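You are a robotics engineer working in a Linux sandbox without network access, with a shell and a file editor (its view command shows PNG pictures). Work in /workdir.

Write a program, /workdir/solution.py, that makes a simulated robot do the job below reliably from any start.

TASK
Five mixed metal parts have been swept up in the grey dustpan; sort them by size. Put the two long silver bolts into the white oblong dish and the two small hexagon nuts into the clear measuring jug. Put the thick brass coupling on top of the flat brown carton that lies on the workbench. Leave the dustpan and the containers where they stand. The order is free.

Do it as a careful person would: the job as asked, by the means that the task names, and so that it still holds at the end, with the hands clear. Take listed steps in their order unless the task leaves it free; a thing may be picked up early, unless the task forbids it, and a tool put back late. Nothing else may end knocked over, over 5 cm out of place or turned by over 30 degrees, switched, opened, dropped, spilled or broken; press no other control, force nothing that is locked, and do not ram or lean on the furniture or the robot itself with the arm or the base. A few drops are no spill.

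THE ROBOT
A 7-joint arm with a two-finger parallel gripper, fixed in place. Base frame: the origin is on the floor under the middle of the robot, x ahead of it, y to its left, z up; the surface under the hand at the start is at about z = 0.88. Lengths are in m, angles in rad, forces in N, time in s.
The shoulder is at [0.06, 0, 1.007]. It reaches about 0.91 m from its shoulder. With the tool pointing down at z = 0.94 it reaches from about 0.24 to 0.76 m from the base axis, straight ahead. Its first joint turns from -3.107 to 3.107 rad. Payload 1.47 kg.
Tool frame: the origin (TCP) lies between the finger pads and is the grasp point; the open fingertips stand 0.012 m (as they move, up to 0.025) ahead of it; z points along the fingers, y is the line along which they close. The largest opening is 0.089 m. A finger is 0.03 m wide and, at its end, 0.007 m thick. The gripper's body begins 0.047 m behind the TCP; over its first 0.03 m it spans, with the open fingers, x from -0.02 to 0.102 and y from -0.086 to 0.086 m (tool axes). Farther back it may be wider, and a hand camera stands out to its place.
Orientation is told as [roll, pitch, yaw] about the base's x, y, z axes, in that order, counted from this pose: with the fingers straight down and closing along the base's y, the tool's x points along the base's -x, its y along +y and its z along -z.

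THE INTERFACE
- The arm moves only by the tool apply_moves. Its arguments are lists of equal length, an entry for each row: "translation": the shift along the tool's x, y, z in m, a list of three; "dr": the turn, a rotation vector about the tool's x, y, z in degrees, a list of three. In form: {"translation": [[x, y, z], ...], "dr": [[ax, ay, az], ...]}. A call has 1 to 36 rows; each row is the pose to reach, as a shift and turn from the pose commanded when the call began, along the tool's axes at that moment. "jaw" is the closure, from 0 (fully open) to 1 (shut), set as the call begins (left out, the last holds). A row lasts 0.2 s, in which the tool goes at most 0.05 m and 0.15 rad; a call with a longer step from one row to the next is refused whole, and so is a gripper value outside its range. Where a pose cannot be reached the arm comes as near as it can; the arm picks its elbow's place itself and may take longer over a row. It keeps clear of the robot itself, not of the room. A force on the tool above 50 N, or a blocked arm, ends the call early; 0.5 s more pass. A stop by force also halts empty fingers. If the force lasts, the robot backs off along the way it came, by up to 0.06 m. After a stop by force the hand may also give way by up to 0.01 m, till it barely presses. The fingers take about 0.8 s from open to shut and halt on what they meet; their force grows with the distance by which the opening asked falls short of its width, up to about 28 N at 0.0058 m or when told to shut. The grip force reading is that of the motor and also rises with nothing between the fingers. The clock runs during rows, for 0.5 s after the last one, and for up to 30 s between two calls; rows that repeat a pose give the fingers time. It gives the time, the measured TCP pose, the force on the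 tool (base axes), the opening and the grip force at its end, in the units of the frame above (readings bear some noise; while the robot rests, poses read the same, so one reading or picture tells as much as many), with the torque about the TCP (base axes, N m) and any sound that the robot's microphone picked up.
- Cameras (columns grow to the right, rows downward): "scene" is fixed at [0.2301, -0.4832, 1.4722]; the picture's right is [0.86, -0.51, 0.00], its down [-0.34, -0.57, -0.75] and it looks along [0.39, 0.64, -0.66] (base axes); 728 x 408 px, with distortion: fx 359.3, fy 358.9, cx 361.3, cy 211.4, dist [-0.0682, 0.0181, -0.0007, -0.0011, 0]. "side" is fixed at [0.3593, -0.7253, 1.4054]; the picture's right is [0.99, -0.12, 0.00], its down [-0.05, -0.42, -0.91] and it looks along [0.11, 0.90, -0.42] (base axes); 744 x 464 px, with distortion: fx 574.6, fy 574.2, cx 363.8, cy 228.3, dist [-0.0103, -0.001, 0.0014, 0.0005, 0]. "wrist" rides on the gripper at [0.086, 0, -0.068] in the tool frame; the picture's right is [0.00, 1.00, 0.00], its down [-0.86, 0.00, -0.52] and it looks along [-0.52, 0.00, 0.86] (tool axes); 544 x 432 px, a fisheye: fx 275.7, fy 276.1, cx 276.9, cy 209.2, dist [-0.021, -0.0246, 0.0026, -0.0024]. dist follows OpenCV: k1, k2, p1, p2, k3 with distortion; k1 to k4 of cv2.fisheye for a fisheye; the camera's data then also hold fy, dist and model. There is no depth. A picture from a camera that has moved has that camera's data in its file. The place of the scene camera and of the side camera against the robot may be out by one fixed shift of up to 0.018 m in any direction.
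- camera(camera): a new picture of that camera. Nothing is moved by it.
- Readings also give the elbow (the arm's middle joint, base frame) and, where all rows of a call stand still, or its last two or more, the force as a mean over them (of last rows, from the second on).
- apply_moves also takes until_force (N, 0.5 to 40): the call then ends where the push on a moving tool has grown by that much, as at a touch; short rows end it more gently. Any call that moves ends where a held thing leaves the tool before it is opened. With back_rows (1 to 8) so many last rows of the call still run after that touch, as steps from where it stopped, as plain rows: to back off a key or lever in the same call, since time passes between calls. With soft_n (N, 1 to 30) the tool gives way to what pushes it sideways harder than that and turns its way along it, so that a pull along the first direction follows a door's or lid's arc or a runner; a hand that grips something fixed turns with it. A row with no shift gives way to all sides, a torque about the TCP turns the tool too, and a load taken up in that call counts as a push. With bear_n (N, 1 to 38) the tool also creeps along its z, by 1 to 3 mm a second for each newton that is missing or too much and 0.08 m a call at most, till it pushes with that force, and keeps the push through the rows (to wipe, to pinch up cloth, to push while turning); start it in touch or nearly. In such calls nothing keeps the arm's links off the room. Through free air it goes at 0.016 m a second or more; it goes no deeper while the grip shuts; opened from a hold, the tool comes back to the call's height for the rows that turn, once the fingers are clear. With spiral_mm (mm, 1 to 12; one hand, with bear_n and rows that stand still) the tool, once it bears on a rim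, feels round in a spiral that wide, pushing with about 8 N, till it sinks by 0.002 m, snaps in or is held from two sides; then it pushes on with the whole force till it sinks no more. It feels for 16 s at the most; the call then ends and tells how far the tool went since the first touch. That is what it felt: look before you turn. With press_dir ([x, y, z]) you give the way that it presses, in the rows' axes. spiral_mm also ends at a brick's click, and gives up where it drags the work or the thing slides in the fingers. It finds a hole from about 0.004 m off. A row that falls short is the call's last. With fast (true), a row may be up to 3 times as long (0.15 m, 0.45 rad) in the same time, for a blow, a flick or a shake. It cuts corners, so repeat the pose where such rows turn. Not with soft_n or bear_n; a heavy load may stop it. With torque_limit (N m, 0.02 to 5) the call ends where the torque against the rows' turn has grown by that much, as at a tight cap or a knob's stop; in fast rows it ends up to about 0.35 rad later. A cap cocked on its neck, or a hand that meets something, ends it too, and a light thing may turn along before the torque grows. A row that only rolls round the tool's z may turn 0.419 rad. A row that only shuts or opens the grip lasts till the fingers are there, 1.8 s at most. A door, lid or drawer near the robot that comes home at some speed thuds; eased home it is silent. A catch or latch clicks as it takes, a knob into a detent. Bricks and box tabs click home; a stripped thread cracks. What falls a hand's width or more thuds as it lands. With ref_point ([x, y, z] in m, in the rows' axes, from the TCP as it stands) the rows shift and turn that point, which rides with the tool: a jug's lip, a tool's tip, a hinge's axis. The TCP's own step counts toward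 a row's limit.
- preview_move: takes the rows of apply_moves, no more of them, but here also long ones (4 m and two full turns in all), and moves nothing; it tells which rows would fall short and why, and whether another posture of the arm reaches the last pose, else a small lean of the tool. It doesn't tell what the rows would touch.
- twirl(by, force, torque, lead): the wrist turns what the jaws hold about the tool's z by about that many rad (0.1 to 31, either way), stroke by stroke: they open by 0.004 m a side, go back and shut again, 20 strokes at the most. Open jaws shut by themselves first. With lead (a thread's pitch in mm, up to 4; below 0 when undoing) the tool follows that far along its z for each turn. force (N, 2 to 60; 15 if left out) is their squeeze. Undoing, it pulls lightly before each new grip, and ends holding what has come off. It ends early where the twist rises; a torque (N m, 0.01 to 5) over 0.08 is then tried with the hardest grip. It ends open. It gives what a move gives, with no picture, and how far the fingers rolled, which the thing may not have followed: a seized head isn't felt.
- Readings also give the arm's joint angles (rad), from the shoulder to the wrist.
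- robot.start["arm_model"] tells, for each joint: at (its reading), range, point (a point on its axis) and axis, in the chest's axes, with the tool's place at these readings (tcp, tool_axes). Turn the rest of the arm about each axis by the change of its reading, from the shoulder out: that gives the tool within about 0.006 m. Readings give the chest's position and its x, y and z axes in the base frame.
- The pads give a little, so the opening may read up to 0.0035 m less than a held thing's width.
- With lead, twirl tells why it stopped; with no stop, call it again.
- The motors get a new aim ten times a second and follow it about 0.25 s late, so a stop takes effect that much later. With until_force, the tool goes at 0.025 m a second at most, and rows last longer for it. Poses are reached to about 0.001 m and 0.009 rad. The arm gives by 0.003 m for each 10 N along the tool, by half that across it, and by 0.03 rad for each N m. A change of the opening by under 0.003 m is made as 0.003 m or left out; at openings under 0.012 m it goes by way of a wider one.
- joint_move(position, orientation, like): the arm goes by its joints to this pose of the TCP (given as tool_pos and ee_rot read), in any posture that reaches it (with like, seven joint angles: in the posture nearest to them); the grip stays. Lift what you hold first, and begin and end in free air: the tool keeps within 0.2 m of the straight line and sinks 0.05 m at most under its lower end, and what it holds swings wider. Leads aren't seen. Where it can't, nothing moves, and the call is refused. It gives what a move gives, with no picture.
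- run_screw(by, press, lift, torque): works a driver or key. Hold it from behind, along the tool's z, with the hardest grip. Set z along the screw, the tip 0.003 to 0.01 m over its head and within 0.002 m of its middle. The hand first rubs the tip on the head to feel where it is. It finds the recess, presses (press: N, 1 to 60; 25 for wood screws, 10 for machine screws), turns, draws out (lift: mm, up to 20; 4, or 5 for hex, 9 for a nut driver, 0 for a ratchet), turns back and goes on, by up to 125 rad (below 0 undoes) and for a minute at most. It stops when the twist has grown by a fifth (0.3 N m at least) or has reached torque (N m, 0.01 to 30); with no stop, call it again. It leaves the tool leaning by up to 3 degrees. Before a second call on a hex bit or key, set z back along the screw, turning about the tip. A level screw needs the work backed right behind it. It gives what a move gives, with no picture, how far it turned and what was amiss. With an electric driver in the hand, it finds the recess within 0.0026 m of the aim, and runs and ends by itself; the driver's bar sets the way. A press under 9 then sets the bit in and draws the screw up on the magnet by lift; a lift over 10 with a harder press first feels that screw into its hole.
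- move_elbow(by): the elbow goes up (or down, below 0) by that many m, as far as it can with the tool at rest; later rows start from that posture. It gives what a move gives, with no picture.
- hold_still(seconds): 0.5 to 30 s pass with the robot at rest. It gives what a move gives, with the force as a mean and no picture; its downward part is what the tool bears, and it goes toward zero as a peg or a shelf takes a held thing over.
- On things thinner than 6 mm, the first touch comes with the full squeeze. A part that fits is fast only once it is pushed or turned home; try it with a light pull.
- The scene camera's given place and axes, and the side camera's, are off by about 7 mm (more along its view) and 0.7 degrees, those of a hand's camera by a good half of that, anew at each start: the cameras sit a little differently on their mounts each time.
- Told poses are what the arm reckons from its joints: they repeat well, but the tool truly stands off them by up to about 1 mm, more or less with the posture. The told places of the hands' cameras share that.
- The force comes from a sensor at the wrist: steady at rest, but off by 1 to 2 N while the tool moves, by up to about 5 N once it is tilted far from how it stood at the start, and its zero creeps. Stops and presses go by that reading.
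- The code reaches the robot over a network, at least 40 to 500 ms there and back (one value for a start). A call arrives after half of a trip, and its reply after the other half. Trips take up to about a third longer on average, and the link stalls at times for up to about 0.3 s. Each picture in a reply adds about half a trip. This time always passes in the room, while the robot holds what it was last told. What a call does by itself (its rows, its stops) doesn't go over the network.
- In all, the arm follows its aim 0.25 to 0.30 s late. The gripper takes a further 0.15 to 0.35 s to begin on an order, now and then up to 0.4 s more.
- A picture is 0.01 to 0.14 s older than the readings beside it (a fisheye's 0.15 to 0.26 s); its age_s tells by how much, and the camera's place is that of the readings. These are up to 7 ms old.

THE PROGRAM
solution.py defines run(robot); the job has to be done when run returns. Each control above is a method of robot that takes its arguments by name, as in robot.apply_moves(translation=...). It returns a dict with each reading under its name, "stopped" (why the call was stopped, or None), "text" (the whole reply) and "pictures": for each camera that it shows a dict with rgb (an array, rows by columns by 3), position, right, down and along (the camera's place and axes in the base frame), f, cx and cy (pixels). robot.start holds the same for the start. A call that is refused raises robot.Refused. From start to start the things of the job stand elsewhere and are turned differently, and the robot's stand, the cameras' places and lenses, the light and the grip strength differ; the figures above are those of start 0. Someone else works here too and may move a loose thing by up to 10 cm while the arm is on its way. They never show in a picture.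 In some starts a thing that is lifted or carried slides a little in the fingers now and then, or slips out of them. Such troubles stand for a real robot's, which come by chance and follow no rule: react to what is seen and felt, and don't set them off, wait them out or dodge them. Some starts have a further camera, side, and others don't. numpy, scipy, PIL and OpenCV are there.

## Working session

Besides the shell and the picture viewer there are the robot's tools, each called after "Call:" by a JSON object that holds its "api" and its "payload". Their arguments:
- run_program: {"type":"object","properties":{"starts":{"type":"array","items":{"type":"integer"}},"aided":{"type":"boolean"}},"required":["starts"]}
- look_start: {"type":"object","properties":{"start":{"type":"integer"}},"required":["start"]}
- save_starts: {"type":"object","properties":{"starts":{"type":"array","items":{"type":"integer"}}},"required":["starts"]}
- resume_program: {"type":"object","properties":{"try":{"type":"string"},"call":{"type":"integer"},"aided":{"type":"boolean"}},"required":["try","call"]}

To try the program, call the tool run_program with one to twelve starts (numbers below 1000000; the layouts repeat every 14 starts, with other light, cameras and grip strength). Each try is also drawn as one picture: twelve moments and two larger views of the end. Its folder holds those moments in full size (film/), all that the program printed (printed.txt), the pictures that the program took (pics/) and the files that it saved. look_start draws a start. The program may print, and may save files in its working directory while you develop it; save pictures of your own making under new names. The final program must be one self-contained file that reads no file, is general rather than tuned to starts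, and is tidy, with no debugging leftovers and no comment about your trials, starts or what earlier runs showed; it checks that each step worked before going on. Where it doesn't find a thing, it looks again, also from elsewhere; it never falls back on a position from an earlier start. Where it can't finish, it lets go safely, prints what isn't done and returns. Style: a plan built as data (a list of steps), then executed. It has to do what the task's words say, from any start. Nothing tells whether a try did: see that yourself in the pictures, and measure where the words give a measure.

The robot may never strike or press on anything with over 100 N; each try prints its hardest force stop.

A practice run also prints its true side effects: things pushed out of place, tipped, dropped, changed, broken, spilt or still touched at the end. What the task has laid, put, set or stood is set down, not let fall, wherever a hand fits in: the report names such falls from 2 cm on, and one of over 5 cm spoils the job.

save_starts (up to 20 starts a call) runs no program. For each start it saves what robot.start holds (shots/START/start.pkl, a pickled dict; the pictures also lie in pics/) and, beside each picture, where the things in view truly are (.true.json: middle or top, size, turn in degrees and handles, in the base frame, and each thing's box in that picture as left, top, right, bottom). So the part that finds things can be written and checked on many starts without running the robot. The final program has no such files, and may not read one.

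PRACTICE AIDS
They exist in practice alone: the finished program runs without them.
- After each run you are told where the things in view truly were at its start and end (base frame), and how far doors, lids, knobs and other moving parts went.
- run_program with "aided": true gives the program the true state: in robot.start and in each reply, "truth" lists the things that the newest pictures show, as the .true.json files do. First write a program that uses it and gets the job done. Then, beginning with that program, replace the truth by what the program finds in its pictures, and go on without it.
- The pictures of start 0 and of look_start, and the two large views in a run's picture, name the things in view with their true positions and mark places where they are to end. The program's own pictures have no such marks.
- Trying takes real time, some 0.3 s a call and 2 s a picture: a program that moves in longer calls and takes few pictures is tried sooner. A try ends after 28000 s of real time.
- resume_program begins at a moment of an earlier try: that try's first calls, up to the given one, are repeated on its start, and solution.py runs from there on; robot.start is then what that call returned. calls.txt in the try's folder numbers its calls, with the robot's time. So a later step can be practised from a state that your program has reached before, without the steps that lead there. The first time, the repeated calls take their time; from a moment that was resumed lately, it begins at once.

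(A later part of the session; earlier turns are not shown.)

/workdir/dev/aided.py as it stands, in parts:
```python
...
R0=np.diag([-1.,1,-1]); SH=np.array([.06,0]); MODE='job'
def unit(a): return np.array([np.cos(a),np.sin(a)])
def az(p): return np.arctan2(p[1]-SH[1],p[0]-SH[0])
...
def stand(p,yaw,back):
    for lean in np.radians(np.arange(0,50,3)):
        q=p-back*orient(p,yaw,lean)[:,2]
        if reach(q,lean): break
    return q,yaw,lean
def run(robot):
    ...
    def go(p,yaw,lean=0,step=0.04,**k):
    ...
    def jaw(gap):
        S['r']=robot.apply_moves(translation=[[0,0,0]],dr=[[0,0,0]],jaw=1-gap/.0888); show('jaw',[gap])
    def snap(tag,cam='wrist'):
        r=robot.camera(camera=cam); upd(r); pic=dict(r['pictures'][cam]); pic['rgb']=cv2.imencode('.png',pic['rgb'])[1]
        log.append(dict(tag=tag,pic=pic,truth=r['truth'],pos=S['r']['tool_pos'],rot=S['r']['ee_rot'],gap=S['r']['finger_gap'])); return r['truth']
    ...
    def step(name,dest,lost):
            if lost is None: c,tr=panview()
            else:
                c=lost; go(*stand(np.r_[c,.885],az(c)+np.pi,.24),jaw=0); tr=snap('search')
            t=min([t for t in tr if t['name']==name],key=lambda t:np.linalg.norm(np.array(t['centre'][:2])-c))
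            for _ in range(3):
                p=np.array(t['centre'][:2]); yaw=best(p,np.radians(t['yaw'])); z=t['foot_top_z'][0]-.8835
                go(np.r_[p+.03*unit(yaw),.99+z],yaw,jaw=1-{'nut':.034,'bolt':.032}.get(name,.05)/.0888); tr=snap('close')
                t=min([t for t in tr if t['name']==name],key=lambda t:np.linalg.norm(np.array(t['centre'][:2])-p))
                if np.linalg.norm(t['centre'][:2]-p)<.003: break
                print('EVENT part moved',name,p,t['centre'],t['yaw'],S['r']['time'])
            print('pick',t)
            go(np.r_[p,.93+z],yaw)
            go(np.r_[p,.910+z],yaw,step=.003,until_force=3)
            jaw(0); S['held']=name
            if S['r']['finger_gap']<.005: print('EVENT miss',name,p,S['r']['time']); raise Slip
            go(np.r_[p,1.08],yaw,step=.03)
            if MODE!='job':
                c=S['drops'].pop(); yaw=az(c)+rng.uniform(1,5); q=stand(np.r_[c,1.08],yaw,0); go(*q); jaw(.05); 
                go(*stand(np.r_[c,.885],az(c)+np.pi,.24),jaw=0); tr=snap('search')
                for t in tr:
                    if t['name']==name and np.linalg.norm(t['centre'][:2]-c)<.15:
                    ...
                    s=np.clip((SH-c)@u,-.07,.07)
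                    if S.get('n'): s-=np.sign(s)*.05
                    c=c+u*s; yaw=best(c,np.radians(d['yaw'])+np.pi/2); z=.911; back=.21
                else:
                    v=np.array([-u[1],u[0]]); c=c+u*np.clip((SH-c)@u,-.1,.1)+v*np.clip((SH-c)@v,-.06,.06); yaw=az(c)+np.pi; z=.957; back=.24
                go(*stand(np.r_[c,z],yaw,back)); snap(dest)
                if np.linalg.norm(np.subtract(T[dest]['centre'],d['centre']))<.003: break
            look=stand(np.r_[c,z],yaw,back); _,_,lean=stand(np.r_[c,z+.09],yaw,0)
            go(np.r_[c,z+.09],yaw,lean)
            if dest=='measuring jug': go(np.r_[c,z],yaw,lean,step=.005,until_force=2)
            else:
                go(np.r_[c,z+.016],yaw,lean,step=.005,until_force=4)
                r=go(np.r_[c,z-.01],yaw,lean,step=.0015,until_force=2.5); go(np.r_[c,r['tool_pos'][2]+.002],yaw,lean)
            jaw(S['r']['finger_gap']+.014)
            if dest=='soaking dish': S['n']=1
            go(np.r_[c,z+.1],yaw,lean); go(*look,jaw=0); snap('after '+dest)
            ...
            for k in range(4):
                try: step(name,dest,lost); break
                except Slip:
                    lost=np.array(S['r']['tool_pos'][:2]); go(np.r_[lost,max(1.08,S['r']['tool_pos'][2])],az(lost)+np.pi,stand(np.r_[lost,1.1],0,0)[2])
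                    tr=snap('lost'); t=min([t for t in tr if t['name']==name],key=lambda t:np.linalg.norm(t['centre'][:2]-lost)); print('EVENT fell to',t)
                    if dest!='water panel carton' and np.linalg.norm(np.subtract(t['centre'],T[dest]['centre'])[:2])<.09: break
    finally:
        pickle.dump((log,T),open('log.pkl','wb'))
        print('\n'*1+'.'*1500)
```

Call:
{"api": "run_program", "payload": {"starts": [1,2,3,4,5,6], "aided": true}}

```text
start 1: the program ran to its end; ended at 209 s after 94 calls; force stops 0; side effects: none; picture: runs/006_start1/film.png
truly, at the start (base frame, m): bolt middle [0.48, 0.031, 0.892], turned -90.0 degrees; soaking dish middle [0.753, -0.074, 0.922], turned -70.0 degrees; bolt middle [0.36, 0.031, 0.892], turned -90.0 degrees; nut middle [0.44, -0.019, 0.888], turned -90.0 degrees; measuring jug middle [0.486, -0.256, 0.952], turned -7.0 degrees; nut middle [0.41, 0.051, 0.888], turned -90.0 degrees; brass coupling middle [0.39, -0.019, 0.898], turned -90.0 degrees; water panel carton middle [0.551, 0.441, 0.905], turned 0.0 degrees; tuck tongue middle [0.385, 0.441, 0.927], turned to -0.0 degrees (shut 0.0, open 95.0); carton flap middle [0.377, 0.441, 0.904], turned to -0.0 degrees (shut 0.0, open 170.0); dustpan middle [0.42, 0.069, 0.912], turned -90.0 degrees
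truly, at the end (base frame, m): bolt middle [0.732, -0.009, 0.893], turned -159.0 degrees; soaking dish middle [0.753, -0.074, 0.922], turned -70.0 degrees; bolt middle [0.749, -0.055, 0.893], turned -160.0 degrees; nut middle [0.47, -0.257, 0.888], turned 57.0 degrees; measuring jug middle [0.486, -0.256, 0.952], turned -7.0 degrees; nut middle [0.472, -0.259, 0.896], turned -121.0 degrees; brass coupling middle [0.429, 0.36, 0.944], turned 41.0 degrees; water panel carton middle [0.551, 0.441, 0.905], turned 0.0 degrees; power switch middle [0.664, -0.395, 1.126], turned to 0.0 degrees (shut 0.0, open 70.0); humidity dial middle [0.665, -0.435, 1.228], turned to 0.0 degrees (shut 0.0, open 270.0); water valve lever middle [0.556, -0.425, 0.945], turned to 0.0 degrees (shut 0.0, open 90.0); blower switch middle [0.664, -0.475, 1.126], turned to 0.0 degrees (shut 0.0, open 70.0); hose clip middle [0.32, -0.219, 0.886], turned -90.0 degrees; dustpan middle [0.42, 0.069, 0.912], turned -90.0 degrees
truly, parts that move: tuck tongue turns from 0 (shut) to 95 (open) degrees: -0 at the start, -0 to -0 on the way, -0 at the end; carton flap turns from 0 (shut) to 170 (open) degrees: -0 at the start, -0 to -0 on the way, -0 at the end; humidity dial turns from 0 (shut) to 270 (open) degrees: 0 at the start, 0 to 0 on the way, 0 at the end; power switch turns from 0 (shut) to 70 (open) degrees: 0 at the start, 0 to 0 on the way, 0 at the end; blower switch turns from 0 (shut) to 70 (open) degrees: 0 at the start, 0 to 0 on the way, 0 at the end; water valve lever turns from 0 (shut) to 90 (open) degrees: 0 at the start, 0 to 0 on the way, 0 at the end
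, -0.321, -0.038, 2.541, -0.007, 0.918, -1.424] 190.5
go [0.41  0.051 1.08 ] -> [0.4092, 0.0519, 1.0801]  [0.0, -0.4, 0.7] 0.016 [0.188, -0.429, -0.03, 2.133, -0.017, 1.431, -1.408] 192.9
go [ 0.471 -0.254  1.166] -> [0.4723, -0.2543, 1.1657]  [-0.1, -0.9, 0.8] 0.016 [-0.143, 0.101, -0.449, 1.356, 0.044, 1.698, -1.607] 195.8
go [ 0.471 -0.254  1.086] -> [0.4704, -0.2543, 1.0871]  [-0.1, -0.2, 1.1] 0.016 [-0.126, 0.019, -0.433, 1.676, 0.007, 1.449, -1.576] 198.0
go [ 0.471 -0.254  0.996] -> [0.4711, -0.2545, 0.9939]  [0.1, -0.3, 1.0] 0.016 [-0.131, 0.031, -0.429, 1.93, 0.016, 1.182, -1.58] 202.8
jaw [0.03] -> [0.4712, -0.2545, 0.9944]  [0.0, -0.5, 1.0] 0.0304 [-0.131, 0.03, -0.429, 1.93, 0.016, 1.182, -1.58] 204.8
go [ 0.471 -0.254  1.096] -> [0.4715, -0.2536, 1.0958]  [0.1, -0.2, 0.6] 0.0304 [-0.136, 0.026, -0.424, 1.642, 0.01, 1.477, -1.583] 206.4
go [ 0.471 -0.254  1.166] -> [0.471, -0.254, 1.1662]  [0.0, -0.3, 0.8] 0.0888 [-0.154, 0.084, -0.431, 1.375, 0.037, 1.686, -1.595] 208.5

.........................................................................................................................................................................................................................................................................................................................................................................................................................................................................................................................................................................................................................................................................................................................................................................................................................................................................................................................................................................................................................................................................................................................................................................................................................................................................................................................................................................................................................................................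...................................................................................................

start 2: the program ran to its end; ended at 167 s after 94 calls; force stops 0; side effects: none; picture: runs/006_start2/film.png
truly, at the start (base frame, m): bolt middle [0.48, 0.154, 0.892], turned -90.0 degrees; soaking dish middle [0.622, -0.075, 0.922], turned 0.0 degrees; bolt middle [0.36, 0.154, 0.892], turned -90.0 degrees; nut middle [0.44, 0.104, 0.888], turned -90.0 degrees; measuring jug middle [0.329, -0.308, 0.952], turned -166.0 degrees; nut middle [0.41, 0.174, 0.888], turned -90.0 degrees; brass coupling middle [0.39, 0.104, 0.898], turned -90.0 degrees; water panel carton middle [0.551, 0.564, 0.905], turned 0.0 degrees; hose clip middle [0.32, -0.096, 0.886], turned -90.0 degrees
truly, at the end (base frame, m): bolt middle [0.553, -0.075, 0.893], turned 88.0 degrees; soaking dish middle [0.622, -0.075, 0.922], turned 0.0 degrees; bolt middle [0.603, -0.076, 0.893], turned 88.0 degrees; nut middle [0.369, -0.309, 0.888], turned -29.0 degrees; measuring jug middle [0.329, -0.308, 0.952], turned -166.0 degrees; nut middle [0.344, -0.304, 0.888], turned -135.0 degrees; brass coupling middle [0.451, 0.503, 0.944], turned -128.0 degrees; water panel carton middle [0.551, 0.564, 0.905], turned 0.0 degrees; water valve lever middle [0.556, -0.425, 0.945], turned to 0.0 degrees (shut 0.0, open 90.0); power switch middle [0.664, -0.395, 1.126], turned to 0.0 degrees (shut 0.0, open 70.0); hose clip middle [0.32, -0.096, 0.886], turned -90.0 degrees; humidity dial middle [0.665, -0.435, 1.228], turned to 0.0 degrees (shut 0.0, open 270.0); blower switch middle [0.664, -0.475, 1.126], turned to 0.0 degrees (shut 0.0, open 70.0)
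truly, parts that move: humidity dial turns from 0 (shut) to 270 (open) degrees: 0 at the start, 0 to 0 on the way, 0 at the end; power switch turns from 0 (shut) to 70 (open) degrees: 0 at the start, 0 to 0 on the way, 0 at the end; blower switch turns from 0 (shut) to 70 (open) degrees: 0 at the start, 0 to 0 on the way, 0 at the end; water valve lever turns from 0 (shut) to 90 (open) degrees: 0 at the start, 0 to 0 on the way, 0 at the end; tuck tongue turns from 0 (shut) to 95 (open) degrees: -0 at the start, -0 to -0 on the way, -0 at the end; carton flap turns from 0 (shut) to 170 (open) degrees: -0 at the start, -0 to -0 on the way, -0 at the end
14, 0.133, 0.922, -1.215] 150.9
go [0.41  0.174 1.08 ] -> [0.4096, 0.1735, 1.0798]  [-0.1, -0.5, -0.5] 0.016 [-0.108, -0.344, 0.469, 2.021, 0.154, 1.429, -1.248] 152.7
go [ 0.344 -0.304  1.166] -> [0.3445, -0.3051, 1.1645]  [-0.1, -0.8, -0.8] 0.016 [-0.52, -0.159, -0.267, 1.635, -0.037, 1.662, -1.538] 156.8
go [ 0.344 -0.304  1.086] -> [0.3433, -0.3041, 1.0869]  [-0.1, -0.4, -0.2] 0.016 [-0.515, -0.225, -0.267, 1.929, -0.061, 1.426, -1.52] 158.0
go [ 0.344 -0.304  0.996] -> [0.3437, -0.3039, 0.9957]  [-0.1, -0.3, -0.2] 0.016 [-0.513, -0.209, -0.283, 2.171, -0.065, 1.168, -1.508] 162.4
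jaw [0.03] -> [0.3438, -0.304, 0.9957]  [0.1, -0.4, -0.3] 0.0304 [-0.513, -0.199, -0.284, 2.159, -0.059, 1.183, -1.513] 163.6
go [ 0.344 -0.304  1.096] -> [0.3434, -0.3033, 1.096]  [0.2, -0.6, 0.1] 0.0304 [-0.499, -0.222, -0.279, 1.895, -0.063, 1.457, -1.517] 164.8
go [ 0.344 -0.304  1.166] -> [0.3434, -0.305, 1.1661]  [-0.3, -0.7, 0.0] 0.089 [-0.492, -0.164, -0.288, 1.635, -0.045, 1.663, -1.532] 166.4

............................................................................................................................................................................................................................................................................................................................................................................................................................................................................................................................................................................................................................................................................................................................................................................................................................................................................................................................................................................................................................................................................................................................................................................................................................................................................................................................................................................................................................................................................................................................................................

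start 3: the program ran to its end; ended at 194 s after 104 calls; force stops 0; side effects: none; picture: runs/006_start3/film.png
truly, at the start (base frame, m): bolt middle [0.247, 0.487, 0.892], turned -45.0 degrees; soaking dish middle [0.504, 0.517, 0.922], turned -23.0 degrees; bolt middle [0.162, 0.402, 0.892], turned -45.0 degrees; nut middle [0.254, 0.424, 0.888], turned -45.0 degrees; measuring jug middle [0.433, 0.102, 0.952], turned -116.0 degrees; nut middle [0.183, 0.452, 0.888], turned -45.0 degrees; brass coupling middle [0.218, 0.388, 0.898], turned -45.0 degrees; water panel carton middle [0.007, 0.827, 0.905], turned 45.0 degrees; dustpan middle [0.178, 0.472, 0.912], turned -45.0 degrees; tuck tongue middle [-0.11, 0.71, 0.927], turned to -0.0 degrees (shut 0.0, open 95.0); carton flap middle [-0.116, 0.704, 0.904], turned to -0.0 degrees (shut 0.0, open 170.0)
truly, at the end (base frame, m): bolt middle [0.44, 0.545, 0.89], turned -116.0 degrees; soaking dish middle [0.504, 0.517, 0.922], turned -23.0 degrees; bolt middle [0.486, 0.526, 0.893], turned -113.0 degrees; nut middle [0.439, 0.115, 0.888], turned -76.0 degrees; measuring jug middle [0.433, 0.102, 0.952], turned -116.0 degrees; nut middle [0.447, 0.128, 0.892], turned -71.0 degrees; brass coupling middle [-0.022, 0.721, 0.944], turned -83.0 degrees; water panel carton middle [0.007, 0.827, 0.905], turned 45.0 degrees; power switch middle [0.714, 0.226, 1.126], turned to 0.0 degrees (shut 0.0, open 70.0); water valve lever middle [0.658, 0.128, 0.945], turned to 0.0 degrees (shut 0.0, open 90.0); hose clip middle [0.31, 0.197, 0.886], turned -45.0 degrees; blower switch middle [0.77, 0.169, 1.126], turned to 0.0 degrees (shut 0.0, open 70.0)
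truly, parts that move: tuck tongue turns from 0 (shut) to 95 (open) degrees: -0 at the start, -0 to -0 on the way, -0 at the end; carton flap turns from 0 (shut) to 170 (open) degrees: -0 at the start, -0 to -0 on the way, -0 at the end; power switch turns from 0 (shut) to 70 (open) degrees: 0 at the start, 0 to 0 on the way, 0 at the end; blower switch turns from 0 (shut) to 70 (open) degrees: 0 at the start, 0 to 0 on the way, 0 at the end; water valve lever turns from 0 (shut) to 90 (open) degrees: 0 at the start, 0 to 0 on the way, 0 at the end; humidity dial turns from 0 (shut) to 270 (open) degrees: 0 at the start, 0 to 0 on the way, 0 at the end
.0, 0.2, 0.1] 0.0158 [0.667, 0.086, 0.646, 2.131, -0.065, 0.937, -1.002] 175.5
go [0.186 0.455 1.08 ] -> [0.1854, 0.4556, 1.0794]  [0.2, 0.0, -0.2] 0.0158 [0.653, -0.021, 0.642, 1.735, 0.012, 1.429, -1.068] 178.3
go [0.44  0.115 1.166] -> [0.4397, 0.1157, 1.166]  [0.2, 0.2, -0.3] 0.0158 [0.265, -0.218, 0.024, 1.696, 0.007, 1.667, -1.578] 182.1
go [0.44  0.115 1.086] -> [0.4395, 0.1151, 1.0857]  [0.3, 0.0, 0.1] 0.0158 [0.267, -0.281, 0.024, 1.991, 0.007, 1.426, -1.578] 184.0
go [0.44  0.115 0.996] -> [0.4391, 0.1151, 0.9959]  [0.4, 0.0, -0.2] 0.0158 [0.269, -0.267, 0.024, 2.234, 0.007, 1.171, -1.578] 188.4
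jaw [0.03] -> [0.4393, 0.1152, 0.996]  [0.3, 0.1, -0.1] 0.0297 [0.269, -0.258, 0.024, 2.225, 0.005, 1.18, -1.576] 189.8
go [0.44  0.115 1.096] -> [0.4388, 0.1152, 1.0962]  [0.4, 0.0, -0.2] 0.0297 [0.271, -0.276, 0.021, 1.955, 0.005, 1.461, -1.576] 191.2
go [0.44  0.115 1.166] -> [0.4403, 0.1158, 1.1658]  [0.4, 0.0, -0.3] 0.0888 [0.271, -0.22, 0.023, 1.7, 0.002, 1.662, -1.574] 193.0

............................................................................................................................................................................................................................................................................................................................................................................................................................................................................................................................................................................................................................................................................................................................................................................................................................................................................................................................................................................................................................................................................................................................................................................................................................................................................................................................................................................................................................................................................................................................................................

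start 4: the program ran to its end; ended at 198 s after 113 calls; force stops 0; side effects: none; picture: runs/006_start4/film.png
truly, at the start (base frame, m): bolt middle [0.48, -0.013, 0.892], turned -90.0 degrees; soaking dish middle [0.76, -0.115, 0.922], turned 40.0 degrees; bolt middle [0.36, -0.013, 0.892], turned -90.0 degrees; nut middle [0.44, -0.063, 0.888], turned -90.0 degrees; measuring jug middle [0.365, -0.39, 0.952], turned 92.0 degrees; nut middle [0.41, 0.007, 0.888], turned -90.0 degrees; brass coupling middle [0.39, -0.063, 0.898], turned -90.0 degrees; water panel carton middle [0.551, 0.397, 0.905], turned 0.0 degrees; tuck tongue middle [0.385, 0.397, 0.927], turned to -0.0 degrees (shut 0.0, open 95.0); carton flap middle [0.377, 0.397, 0.904], turned to -0.0 degrees (shut 0.0, open 170.0); dustpan middle [0.42, 0.025, 0.912], turned -90.0 degrees
truly, at the end (base frame, m): bolt middle [0.707, -0.161, 0.893], turned -52.0 degrees; soaking dish middle [0.76, -0.115, 0.922], turned 40.0 degrees; bolt middle [0.75, -0.129, 0.893], turned -52.0 degrees; nut middle [0.376, -0.44, 0.888], turned -146.0 degrees; measuring jug middle [0.365, -0.39, 0.952], turned 92.0 degrees; nut middle [0.366, -0.407, 0.888], turned 35.0 degrees; brass coupling middle [0.452, 0.337, 0.944], turned 40.0 degrees; water panel carton middle [0.551, 0.397, 0.905], turned 0.0 degrees; water valve lever middle [0.556, -0.425, 0.945], turned to 0.0 degrees (shut 0.0, open 90.0); power switch middle [0.664, -0.395, 1.126], turned to 0.0 degrees (shut 0.0, open 70.0); humidity dial middle [0.665, -0.435, 1.228], turned to 0.0 degrees (shut 0.0, open 270.0); blower switch middle [0.664, -0.475, 1.126], turned to 0.0 degrees (shut 0.0, open 70.0); hose clip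 middle [0.32, -0.263, 0.886], turned -90.0 degrees; humidifier door middle [0.618, -0.739, 1.177], turned to 0.1 degrees (shut 0.0, open 112.0)
truly, parts that move: tuck tongue turns from 0 (shut) to 95 (open) degrees: -0 at the start, -0 to -0 on the way, -0 at the end; carton flap turns from 0 (shut) to 170 (open) degrees: -0 at the start, -0 to -0 on the way, -0 at the end; humidity dial turns from 0 (shut) to 270 (open) degrees: 0 at the start, 0 to 0 on the way, 0 at the end; power switch turns from 0 (shut) to 70 (open) degrees: 0 at the start, 0 to 0 on the way, 0 at the end; blower switch turns from 0 (shut) to 70 (open) degrees: 0 at the start, 0 to 0 on the way, 0 at the end; water valve lever turns from 0 (shut) to 90 (open) degrees: 0 at the start, 0 to 0 on the way, 0 at the end; humidifier door turns from 0 (shut) to 112 (open) degrees: 0.1 at the start, 0.1 to 0.1 on the way, 0.1 at the end
0.288, -0.353, 2.491, -0.124, 0.927, 1.663] 179.2
go [ 0.422 -0.062  1.08 ] -> [0.4211, -0.0619, 1.0792]  [-0.6, 0.0, -0.5] 0.016 [0.213, -0.403, -0.305, 2.094, -0.12, 1.433, 1.681] 181.0
go [ 0.366 -0.406  1.166] -> [0.3678, -0.4063, 1.166]  [-0.5, 0.0, -0.3] 0.016 [-0.072, 0.353, -1.154, 1.216, 0.328, 1.766, -1.782] 188.1
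go [ 0.366 -0.406  1.086] -> [0.3658, -0.4058, 1.0856]  [-0.2, 0.0, -0.3] 0.016 [0.129, 0.255, -1.218, 1.567, 0.239, 1.489, -1.745] 189.5
go [ 0.366 -0.406  0.996] -> [0.3662, -0.4061, 0.9964]  [-0.2, 0.1, -0.2] 0.016 [0.166, 0.262, -1.206, 1.822, 0.26, 1.229, -1.763] 193.8
jaw [0.03] -> [0.366, -0.4061, 0.9964]  [-0.3, 0.2, 0.0] 0.0303 [0.166, 0.262, -1.206, 1.822, 0.26, 1.229, -1.763] 195.0
go [ 0.366 -0.406  1.096] -> [0.3649, -0.4065, 1.096]  [0.0, 0.1, -0.1] 0.0303 [0.115, 0.267, -1.222, 1.529, 0.253, 1.524, -1.754] 196.2
go [ 0.366 -0.406  1.166] -> [0.3656, -0.4067, 1.1661]  [-0.2, 0.4, -0.1] 0.0887 [-0.072, 0.351, -1.155, 1.22, 0.326, 1.768, -1.784] 197.8

............................................................................................................................................................................................................................................................................................................................................................................................................................................................................................................................................................................................................................................................................................................................................................................................................................................................................................................................................................................................................................................................................................................................................................................................................................................................................................................................................................................................................................................................................................................................................................

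start 5: the program ran to its end; ended at 204 s after 104 calls; force stops 0; side effects: none; picture: runs/006_start5/film.png
truly, at the start (base frame, m): bolt middle [0.58, 0.12, 0.892], turned -90.0 degrees; soaking dish middle [0.755, 0.143, 0.922], turned 96.0 degrees; bolt middle [0.46, 0.12, 0.892], turned -90.0 degrees; nut middle [0.54, 0.07, 0.888], turned -90.0 degrees; measuring jug middle [0.489, -0.312, 0.952], turned -11.0 degrees; nut middle [0.51, 0.14, 0.888], turned -90.0 degrees; brass coupling middle [0.49, 0.07, 0.898], turned -90.0 degrees; water panel carton middle [0.651, 0.53, 0.905], turned 0.0 degrees
truly, at the end (base frame, m): bolt middle [0.765, 0.081, 0.891], turned -173.0 degrees; soaking dish middle [0.755, 0.143, 0.922], turned 96.0 degrees; bolt middle [0.763, 0.116, 0.892], turned -176.0 degrees; nut middle [0.447, -0.305, 0.888], turned -60.0 degrees; measuring jug middle [0.489, -0.312, 0.952], turned -11.0 degrees; nut middle [0.458, -0.342, 0.892], turned 59.0 degrees; brass coupling middle [0.554, 0.474, 0.944], turned -137.0 degrees; water panel carton middle [0.651, 0.53, 0.905], turned 0.0 degrees; power switch middle [0.664, -0.395, 1.126], turned to 0.0 degrees (shut 0.0, open 70.0); humidity dial middle [0.665, -0.435, 1.228], turned to 0.0 degrees (shut 0.0, open 270.0); blower switch middle [0.664, -0.475, 1.126], turned to 0.0 degrees (shut 0.0, open 70.0); water valve lever middle [0.556, -0.425, 0.945], turned to 0.0 degrees (shut 0.0, open 90.0); hose clip middle [0.42, -0.13, 0.886], turned -90.0 degrees
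truly, parts that move: humidity dial turns from 0 (shut) to 270 (open) degrees: 0 at the start, 0 to 0 on the way, 0 at the end; power switch turns from 0 (shut) to 70 (open) degrees: 0 at the start, 0 to 0 on the way, 0 at the end; blower switch turns from 0 (shut) to 70 (open) degrees: 0 at the start, 0 to 0 on the way, 0 at the end; water valve lever turns from 0 (shut) to 90 (open) degrees: 0 at the start, 0 to 0 on the way, 0 at the end; tuck tongue turns from 0 (shut) to 95 (open) degrees: -0 at the start, -0 to -0 on the way, -0 at the end; carton flap turns from 0 (shut) to 170 (open) degrees: -0 at the start, -0 to -0 on the way, -0 at the end
73, -0.009, 2.129, -0.002, 0.942, -1.269] 186.4
go [0.51 0.14 1.08] -> [0.5088, 0.139, 1.0793]  [-0.1, -0.1, -0.4] 0.0159 [0.302, -0.03, -0.002, 1.752, -0.002, 1.419, -1.271] 188.5
go [ 0.474 -0.309  1.166] -> [0.4728, -0.3088, 1.1651]  [0.0, -0.2, -0.6] 0.0159 [-0.246, 0.236, -0.503, 1.201, 0.12, 1.731, -1.646] 191.8
go [ 0.474 -0.309  1.086] -> [0.4741, -0.3092, 1.0854]  [0.2, -0.8, -0.3] 0.0159 [-0.202, 0.15, -0.485, 1.541, 0.068, 1.464, -1.618] 193.8
go [ 0.474 -0.309  0.996] -> [0.4743, -0.3093, 0.9958]  [-0.4, -0.4, -0.1] 0.0159 [-0.201, 0.154, -0.471, 1.792, 0.073, 1.21, -1.62] 198.2
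jaw [0.03] -> [0.4742, -0.3091, 0.9963]  [0.0, -0.2, 0.3] 0.0296 [-0.202, 0.157, -0.471, 1.785, 0.077, 1.218, -1.627] 199.7
go [ 0.474 -0.309  1.096] -> [0.4741, -0.3089, 1.0952]  [0.2, 0.0, 0.0] 0.0296 [-0.22, 0.159, -0.471, 1.499, 0.072, 1.503, -1.621] 201.2
go [ 0.474 -0.309  1.166] -> [0.4742, -0.3094, 1.1662]  [-0.2, -0.1, 0.0] 0.0887 [-0.204, 0.257, -0.56, 1.178, 0.134, 1.745, -1.658] 203.1

............................................................................................................................................................................................................................................................................................................................................................................................................................................................................................................................................................................................................................................................................................................................................................................................................................................................................................................................................................................................................................................................................................................................................................................................................................................................................................................................................................................................................................................................................................................................................................

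start 6: the program ran to its end; ended at 219 s after 126 calls; force stops 0; side effects: none; picture: runs/006_start6/film.png
truly, at the start (base frame, m): bolt middle [0.242, 0.437, 0.892], turned -45.0 degrees; soaking dish middle [0.632, 0.486, 0.922], turned -142.0 degrees; bolt middle [0.157, 0.352, 0.892], turned -45.0 degrees; nut middle [0.249, 0.373, 0.888], turned -45.0 degrees; measuring jug middle [0.507, -0.024, 0.952], turned 97.0 degrees; nut middle [0.178, 0.402, 0.888], turned -45.0 degrees; brass coupling middle [0.213, 0.338, 0.898], turned -45.0 degrees; water panel carton middle [0.002, 0.777, 0.905], turned 45.0 degrees; hose clip middle [0.305, 0.147, 0.886], turned -45.0 degrees; dustpan middle [0.173, 0.421, 0.912], turned -45.0 degrees; power switch middle [0.714, 0.226, 1.126], turned to 0.0 degrees (shut 0.0, open 70.0); humidity dial middle [0.742, 0.198, 1.228], turned to 0.0 degrees (shut 0.0, open 270.0)
truly, at the end (base frame, m): bolt middle [0.62, 0.477, 0.892], turned 132.0 degrees; soaking dish middle [0.63, 0.485, 0.922], turned -142.0 degrees; bolt middle [0.579, 0.443, 0.892], turned -50.0 degrees; nut middle [0.508, -0.039, 0.888], turned -99.0 degrees; measuring jug middle [0.507, -0.024, 0.952], turned 97.0 degrees; nut middle [0.503, -0.043, 0.896], turned -107.0 degrees; brass coupling middle [-0.025, 0.668, 0.944], turned -83.0 degrees; water panel carton middle [0.002, 0.777, 0.905], turned 45.0 degrees; water valve lever middle [0.658, 0.128, 0.945], turned to 0.0 degrees (shut 0.0, open 90.0); blower switch middle [0.77, 0.169, 1.126], turned to 0.0 degrees (shut 0.0, open 70.0); power switch middle [0.714, 0.226, 1.126], turned to 0.0 degrees (shut 0.0, open 70.0); humidity dial middle [0.742, 0.198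, 1.228], turned to 0.0 degrees (shut 0.0, open 270.0); hose clip middle [0.305, 0.147, 0.886], turned -45.0 degrees; humidifier door middle [0.924, -0.05, 1.177], turned to 0.1 degrees (shut 0.0, open 112.0)
truly, parts that move: power switch turns from 0 (shut) to 70 (open) degrees: 0 at the start, 0 to 0 on the way, 0 at the end; humidity dial turns from 0 (shut) to 270 (open) degrees: 0 at the start, 0 to 0 on the way, 0 at the end; blower switch turns from 0 (shut) to 70 (open) degrees: 0 at the start, 0 to 0 on the way, 0 at the end; water valve lever turns from 0 (shut) to 90 (open) degrees: 0 at the start, 0 to 0 on the way, 0 at the end; carton flap turns from 0 (shut) to 170 (open) degrees: -0 at the start, -0 to -0 on the way, -0 at the end; humidifier door turns from 0 (shut) to 112 (open) degrees: 0.1 at the start, 0.1 to 0.1 on the way, 0.1 at the end
93, 0.543, 2.304, 0.066, 0.923, -1.126] 202.1
go [0.181 0.405 1.08 ] -> [0.1807, 0.4041, 1.08]  [0.1, -0.1, -0.7] 0.016 [0.719, -0.223, 0.496, 1.922, 0.105, 1.417, -1.162] 204.0
go [ 0.509 -0.039  1.166] -> [0.5114, -0.0372, 1.1656]  [0.1, -0.1, 0.3] 0.016 [0.208, -0.035, -0.281, 1.506, -0.01, 1.665, -1.562] 208.3
go [ 0.509 -0.039  1.086] -> [0.5083, -0.0385, 1.0863]  [-0.3, 0.0, 0.5] 0.016 [0.202, -0.101, -0.276, 1.806, -0.019, 1.433, -1.557] 209.8
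go [ 0.509 -0.039  0.996] -> [0.5089, -0.0386, 0.996]  [-0.1, -0.2, -0.2] 0.016 [0.197, -0.082, -0.272, 2.044, -0.028, 1.178, -1.552] 214.3
jaw [0.03] -> [0.5089, -0.0386, 0.9959]  [0.0, 0.0, -0.1] 0.0304 [0.197, -0.082, -0.272, 2.046, -0.028, 1.178, -1.552] 215.6
go [ 0.509 -0.039  1.096] -> [0.509, -0.039, 1.0957]  [0.0, -0.2, 0.0] 0.0304 [0.194, -0.096, -0.262, 1.773, -0.028, 1.459, -1.543] 217.1
go [ 0.509 -0.039  1.166] -> [0.5082, -0.0393, 1.1668]  [0.2, -0.2, 0.0] 0.0887 [0.187, -0.044, -0.267, 1.511, -0.007, 1.669, -1.566] 218.7

............................................................................................................................................................................................................................................................................................................................................................................................................................................................................................................................................................................................................................................................................................................................................................................................................................................................................................................................................................................................................................................................................................................................................................................................................................................................................................................................................................................................................................................................................................................................................................
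```

```bash
cd /workdir; grep -H EVENT runs/006*/printed.txt | cut -c1-260; grep -H "force on" runs/006*/printed.txt | cut -c1-100 | head -30
```

```text
runs/006_start3/printed.txt:EVENT slip bolt [0.2469, 0.4856, 1.0557] 67.7 stopped in row 6: the held thing left the tool; the commanded pose is now the measured one
runs/006_start3/printed.txt:EVENT fell to {'name': 'bolt', 'centre': [0.274, 0.495, 0.89], 'size': [0.058, 0.02, 0.017], 'yaw': -45.0, 'tilt': 120, 'foot_top_z': [0.873, 0.906]}
runs/006_start4/printed.txt:EVENT slip brass coupling [0.3894, -0.0633, 1.0134] 27.1 stopped in row 4: the held thing left the tool; the commanded pose is now the measured one
runs/006_start4/printed.txt:EVENT fell to {'name': 'brass coupling', 'centre': [0.384, -0.063, 0.898], 'size': [0.052, 0.031, 0.027], 'yaw': -91.0, 'tilt': 0, 'foot_top_z': [0.884, 0.911]}
runs/006_start4/printed.txt:EVENT miss nut [0.41  0.007] 166.1
runs/006_start4/printed.txt:EVENT fell to {'name': 'nut', 'centre': [0.422, -0.062, 0.888], 'size': [0.019, 0.016, 0.008], 'yaw': -99.0, 'tilt': 0, 'foot_top_z': [0.884, 0.892]}
runs/006_start5/printed.txt:EVENT slip brass coupling [0.4891, 0.0698, 1.0551] 32.7 stopped in row 6: the held thing left the tool; the commanded pose is now the measured one
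runs/006_start5/printed.txt:EVENT fell to {'name': 'brass coupling', 'centre': [0.488, 0.075, 0.898], 'size': [0.052, 0.031, 0.027], 'yaw': -92.0, 'tilt': 0, 'foot_top_z': [0.884, 0.911]}
runs/006_start6/printed.txt:EVENT slip bolt [0.1567, 0.3517, 1.0567] 64.7 stopped in row 6: the held thing left the tool; the commanded pose is now the measured one
runs/006_start6/printed.txt:EVENT fell to {'name': 'bolt', 'centre': [0.167, 0.345, 0.892], 'size': [0.058, 0.02, 0.017], 'yaw': -46.0, 'tilt': 60, 'foot_top_z': [0.879, 0.905]}
runs/006_start6/printed.txt:EVENT moved dustpan [0.173, 0.421, 0.912] [0.176, 0.425, 0.912] -45.0 -45.0 82.3
runs/006_start6/printed.txt:EVENT slip bolt [0.3934, 0.438, 1.0949] 112.8 stopped in row 5: the held thing left the tool; the commanded pose is now the measured one
runs/006_start6/printed.txt:EVENT fell to {'name': 'bolt', 'centre': [0.428, 0.513, 0.888], 'size': [0.058, 0.02, 0.017], 'yaw': 139.0, 'tilt': 60, 'foot_top_z': [0.875, 0.902]}
runs/006_start6/printed.txt:EVENT slip nut [0.4005, 0.1367, 1.1291] 161.2 stopped in row 9: the held thing left the tool; the commanded pose is now the measured one
runs/006_start6/printed.txt:EVENT fell to {'name': 'nut', 'centre': [0.312, 0.05, 0.884], 'size': [0.019, 0.016, 0.008], 'yaw': -89.0, 'tilt': 180, 'foot_top_z': [0.88, 0.888]}
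runs/006_start1/printed.txt:go [0.451 0.381 0.947] -> [0.4508, 0.3808, 0.958] stopped in row 13: the
runs/006_start1/printed.txt:go [ 0.729 -0.008  0.901] -> [0.7287, -0.0082, 0.9115] stopped in row 14
runs/006_start1/printed.txt:go [ 0.746 -0.055  0.901] -> [0.7463, -0.0549, 0.913] stopped in row 13:
runs/006_start2/printed.txt:go [0.451 0.504 0.947] -> [0.4507, 0.5044, 0.9564] stopped in row 13: th
runs/006_start2/printed.txt:go [ 0.552 -0.075  0.901] -> [0.5523, -0.0752, 0.9099] stopped in row 14
runs/006_start2/printed.txt:go [ 0.602 -0.075  0.901] -> [0.6018, -0.0754, 0.9093] stopped in row 14
runs/006_start3/printed.txt:go [-0.021  0.714  0.947] -> [-0.022, 0.7137, 0.9628] stopped in row 9: 
runs/006_start3/printed.txt:go [0.274 0.495 0.9  ] -> [0.2736, 0.4954, 0.9088] stopped in row 6: the
runs/006_start3/printed.txt:go [0.44  0.544 0.901] -> [0.4399, 0.5441, 0.9103] stopped in row 13: th
runs/006_start3/printed.txt:go [0.486 0.525 0.901] -> [0.4854, 0.5248, 0.9117] stopped in row 11: th
runs/006_start4/printed.txt:go [0.451 0.337 0.947] -> [0.4502, 0.3372, 0.9564] stopped in row 15: th
runs/006_start4/printed.txt:go [ 0.706 -0.16   0.901] -> [0.7074, -0.1596, 0.9127] stopped in row 12
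runs/006_start4/printed.txt:go [ 0.745 -0.128  0.901] -> [0.7443, -0.1279, 0.9153] stopped in row 11
runs/006_start5/printed.txt:go [0.551 0.47  0.947] -> [0.5516, 0.4698, 0.9627] stopped in row 9: the
runs/006_start5/printed.txt:go [0.762 0.074 0.901] -> [0.7628, 0.0735, 0.9146] stopped in row 12: th
runs/006_start5/printed.txt:go [0.757 0.124 0.901] -> [0.7574, 0.1232, 0.9146] stopped in row 12: th
runs/006_start6/printed.txt:go [-0.026  0.664  0.947] -> [-0.0254, 0.6636, 0.9605] stopped in row 11
runs/006_start6/printed.txt:go [0.167 0.345 0.906] -> [0.167, 0.3453, 0.9087] stopped in row 7: the 
runs/006_start6/printed.txt:go [0.577 0.443 0.901] -> [0.5762, 0.4431, 0.9089] stopped in row 15: th
runs/006_start6/printed.txt:go [0.428 0.513 0.902] -> [0.4281, 0.5123, 0.9043] stopped in row 7: the
runs/006_start6/printed.txt:go [0.616 0.474 0.901] -> [0.6159, 0.4736, 0.9097] stopped in row 14: th
```

```bash
cd /workdir; python3 - <<'E'
s=open('dev/aided.py').read()
s=s.replace("def unit(a)","import builtins\nLOG=open('log.txt','w')\ndef print(*a): builtins.print(*a,file=LOG,flush=True)\ndef unit(a)",1)
s=s.replace("        print('\\n'*1+'.'*1500)\n","")
s=s.replace("            go(np.r_[p,.93+z],yaw)\n","""            go(np.r_[p,.945+z],yaw); tr=snap('over'); t2=min([t for t in tr if t['name']==name] or [t],key=lambda t:np.linalg.norm(np.array(t['centre'][:2])-p))
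            if np.linalg.norm(t2['centre'][:2]-p)>.003: print('EVENT part moved late',name,p,t2['centre'],t2['yaw'],S['r']['time']); raise Slip
            go(np.r_[p,.925+z],yaw)
""")
s=s.replace("            go(np.r_[c,z+.09],yaw,lean)\n","""            go(np.r_[c,z+.09],yaw,lean); snap('near '+dest)
            if np.linalg.norm(np.subtract(T[dest]['centre'],d['centre']))>.003:
                c=c+np.subtract(T[dest]['centre'],d['centre'])[:2]; _,_,lean=stand(np.r_[c,z+.09],yaw,0); go(np.r_[c,z+.09],yaw,lean); snap('near '+dest)
""")
s=s.replace("            jaw(S['r']['finger_gap']+.014)\n","            if dest!='soaking dish': snap('in '+dest)\n            jaw(S['r']['finger_gap']+.014)\n")
s=s.replace("z=t['foot_top_z'][0]-.8835","z=t['centre'][2]-{'nut':.888,'bolt':.892}.get(name,.898)")
open('dev/aided.py','w').write(s)
E
cp dev/aided.py solution.py
```

```text
(no output)
```

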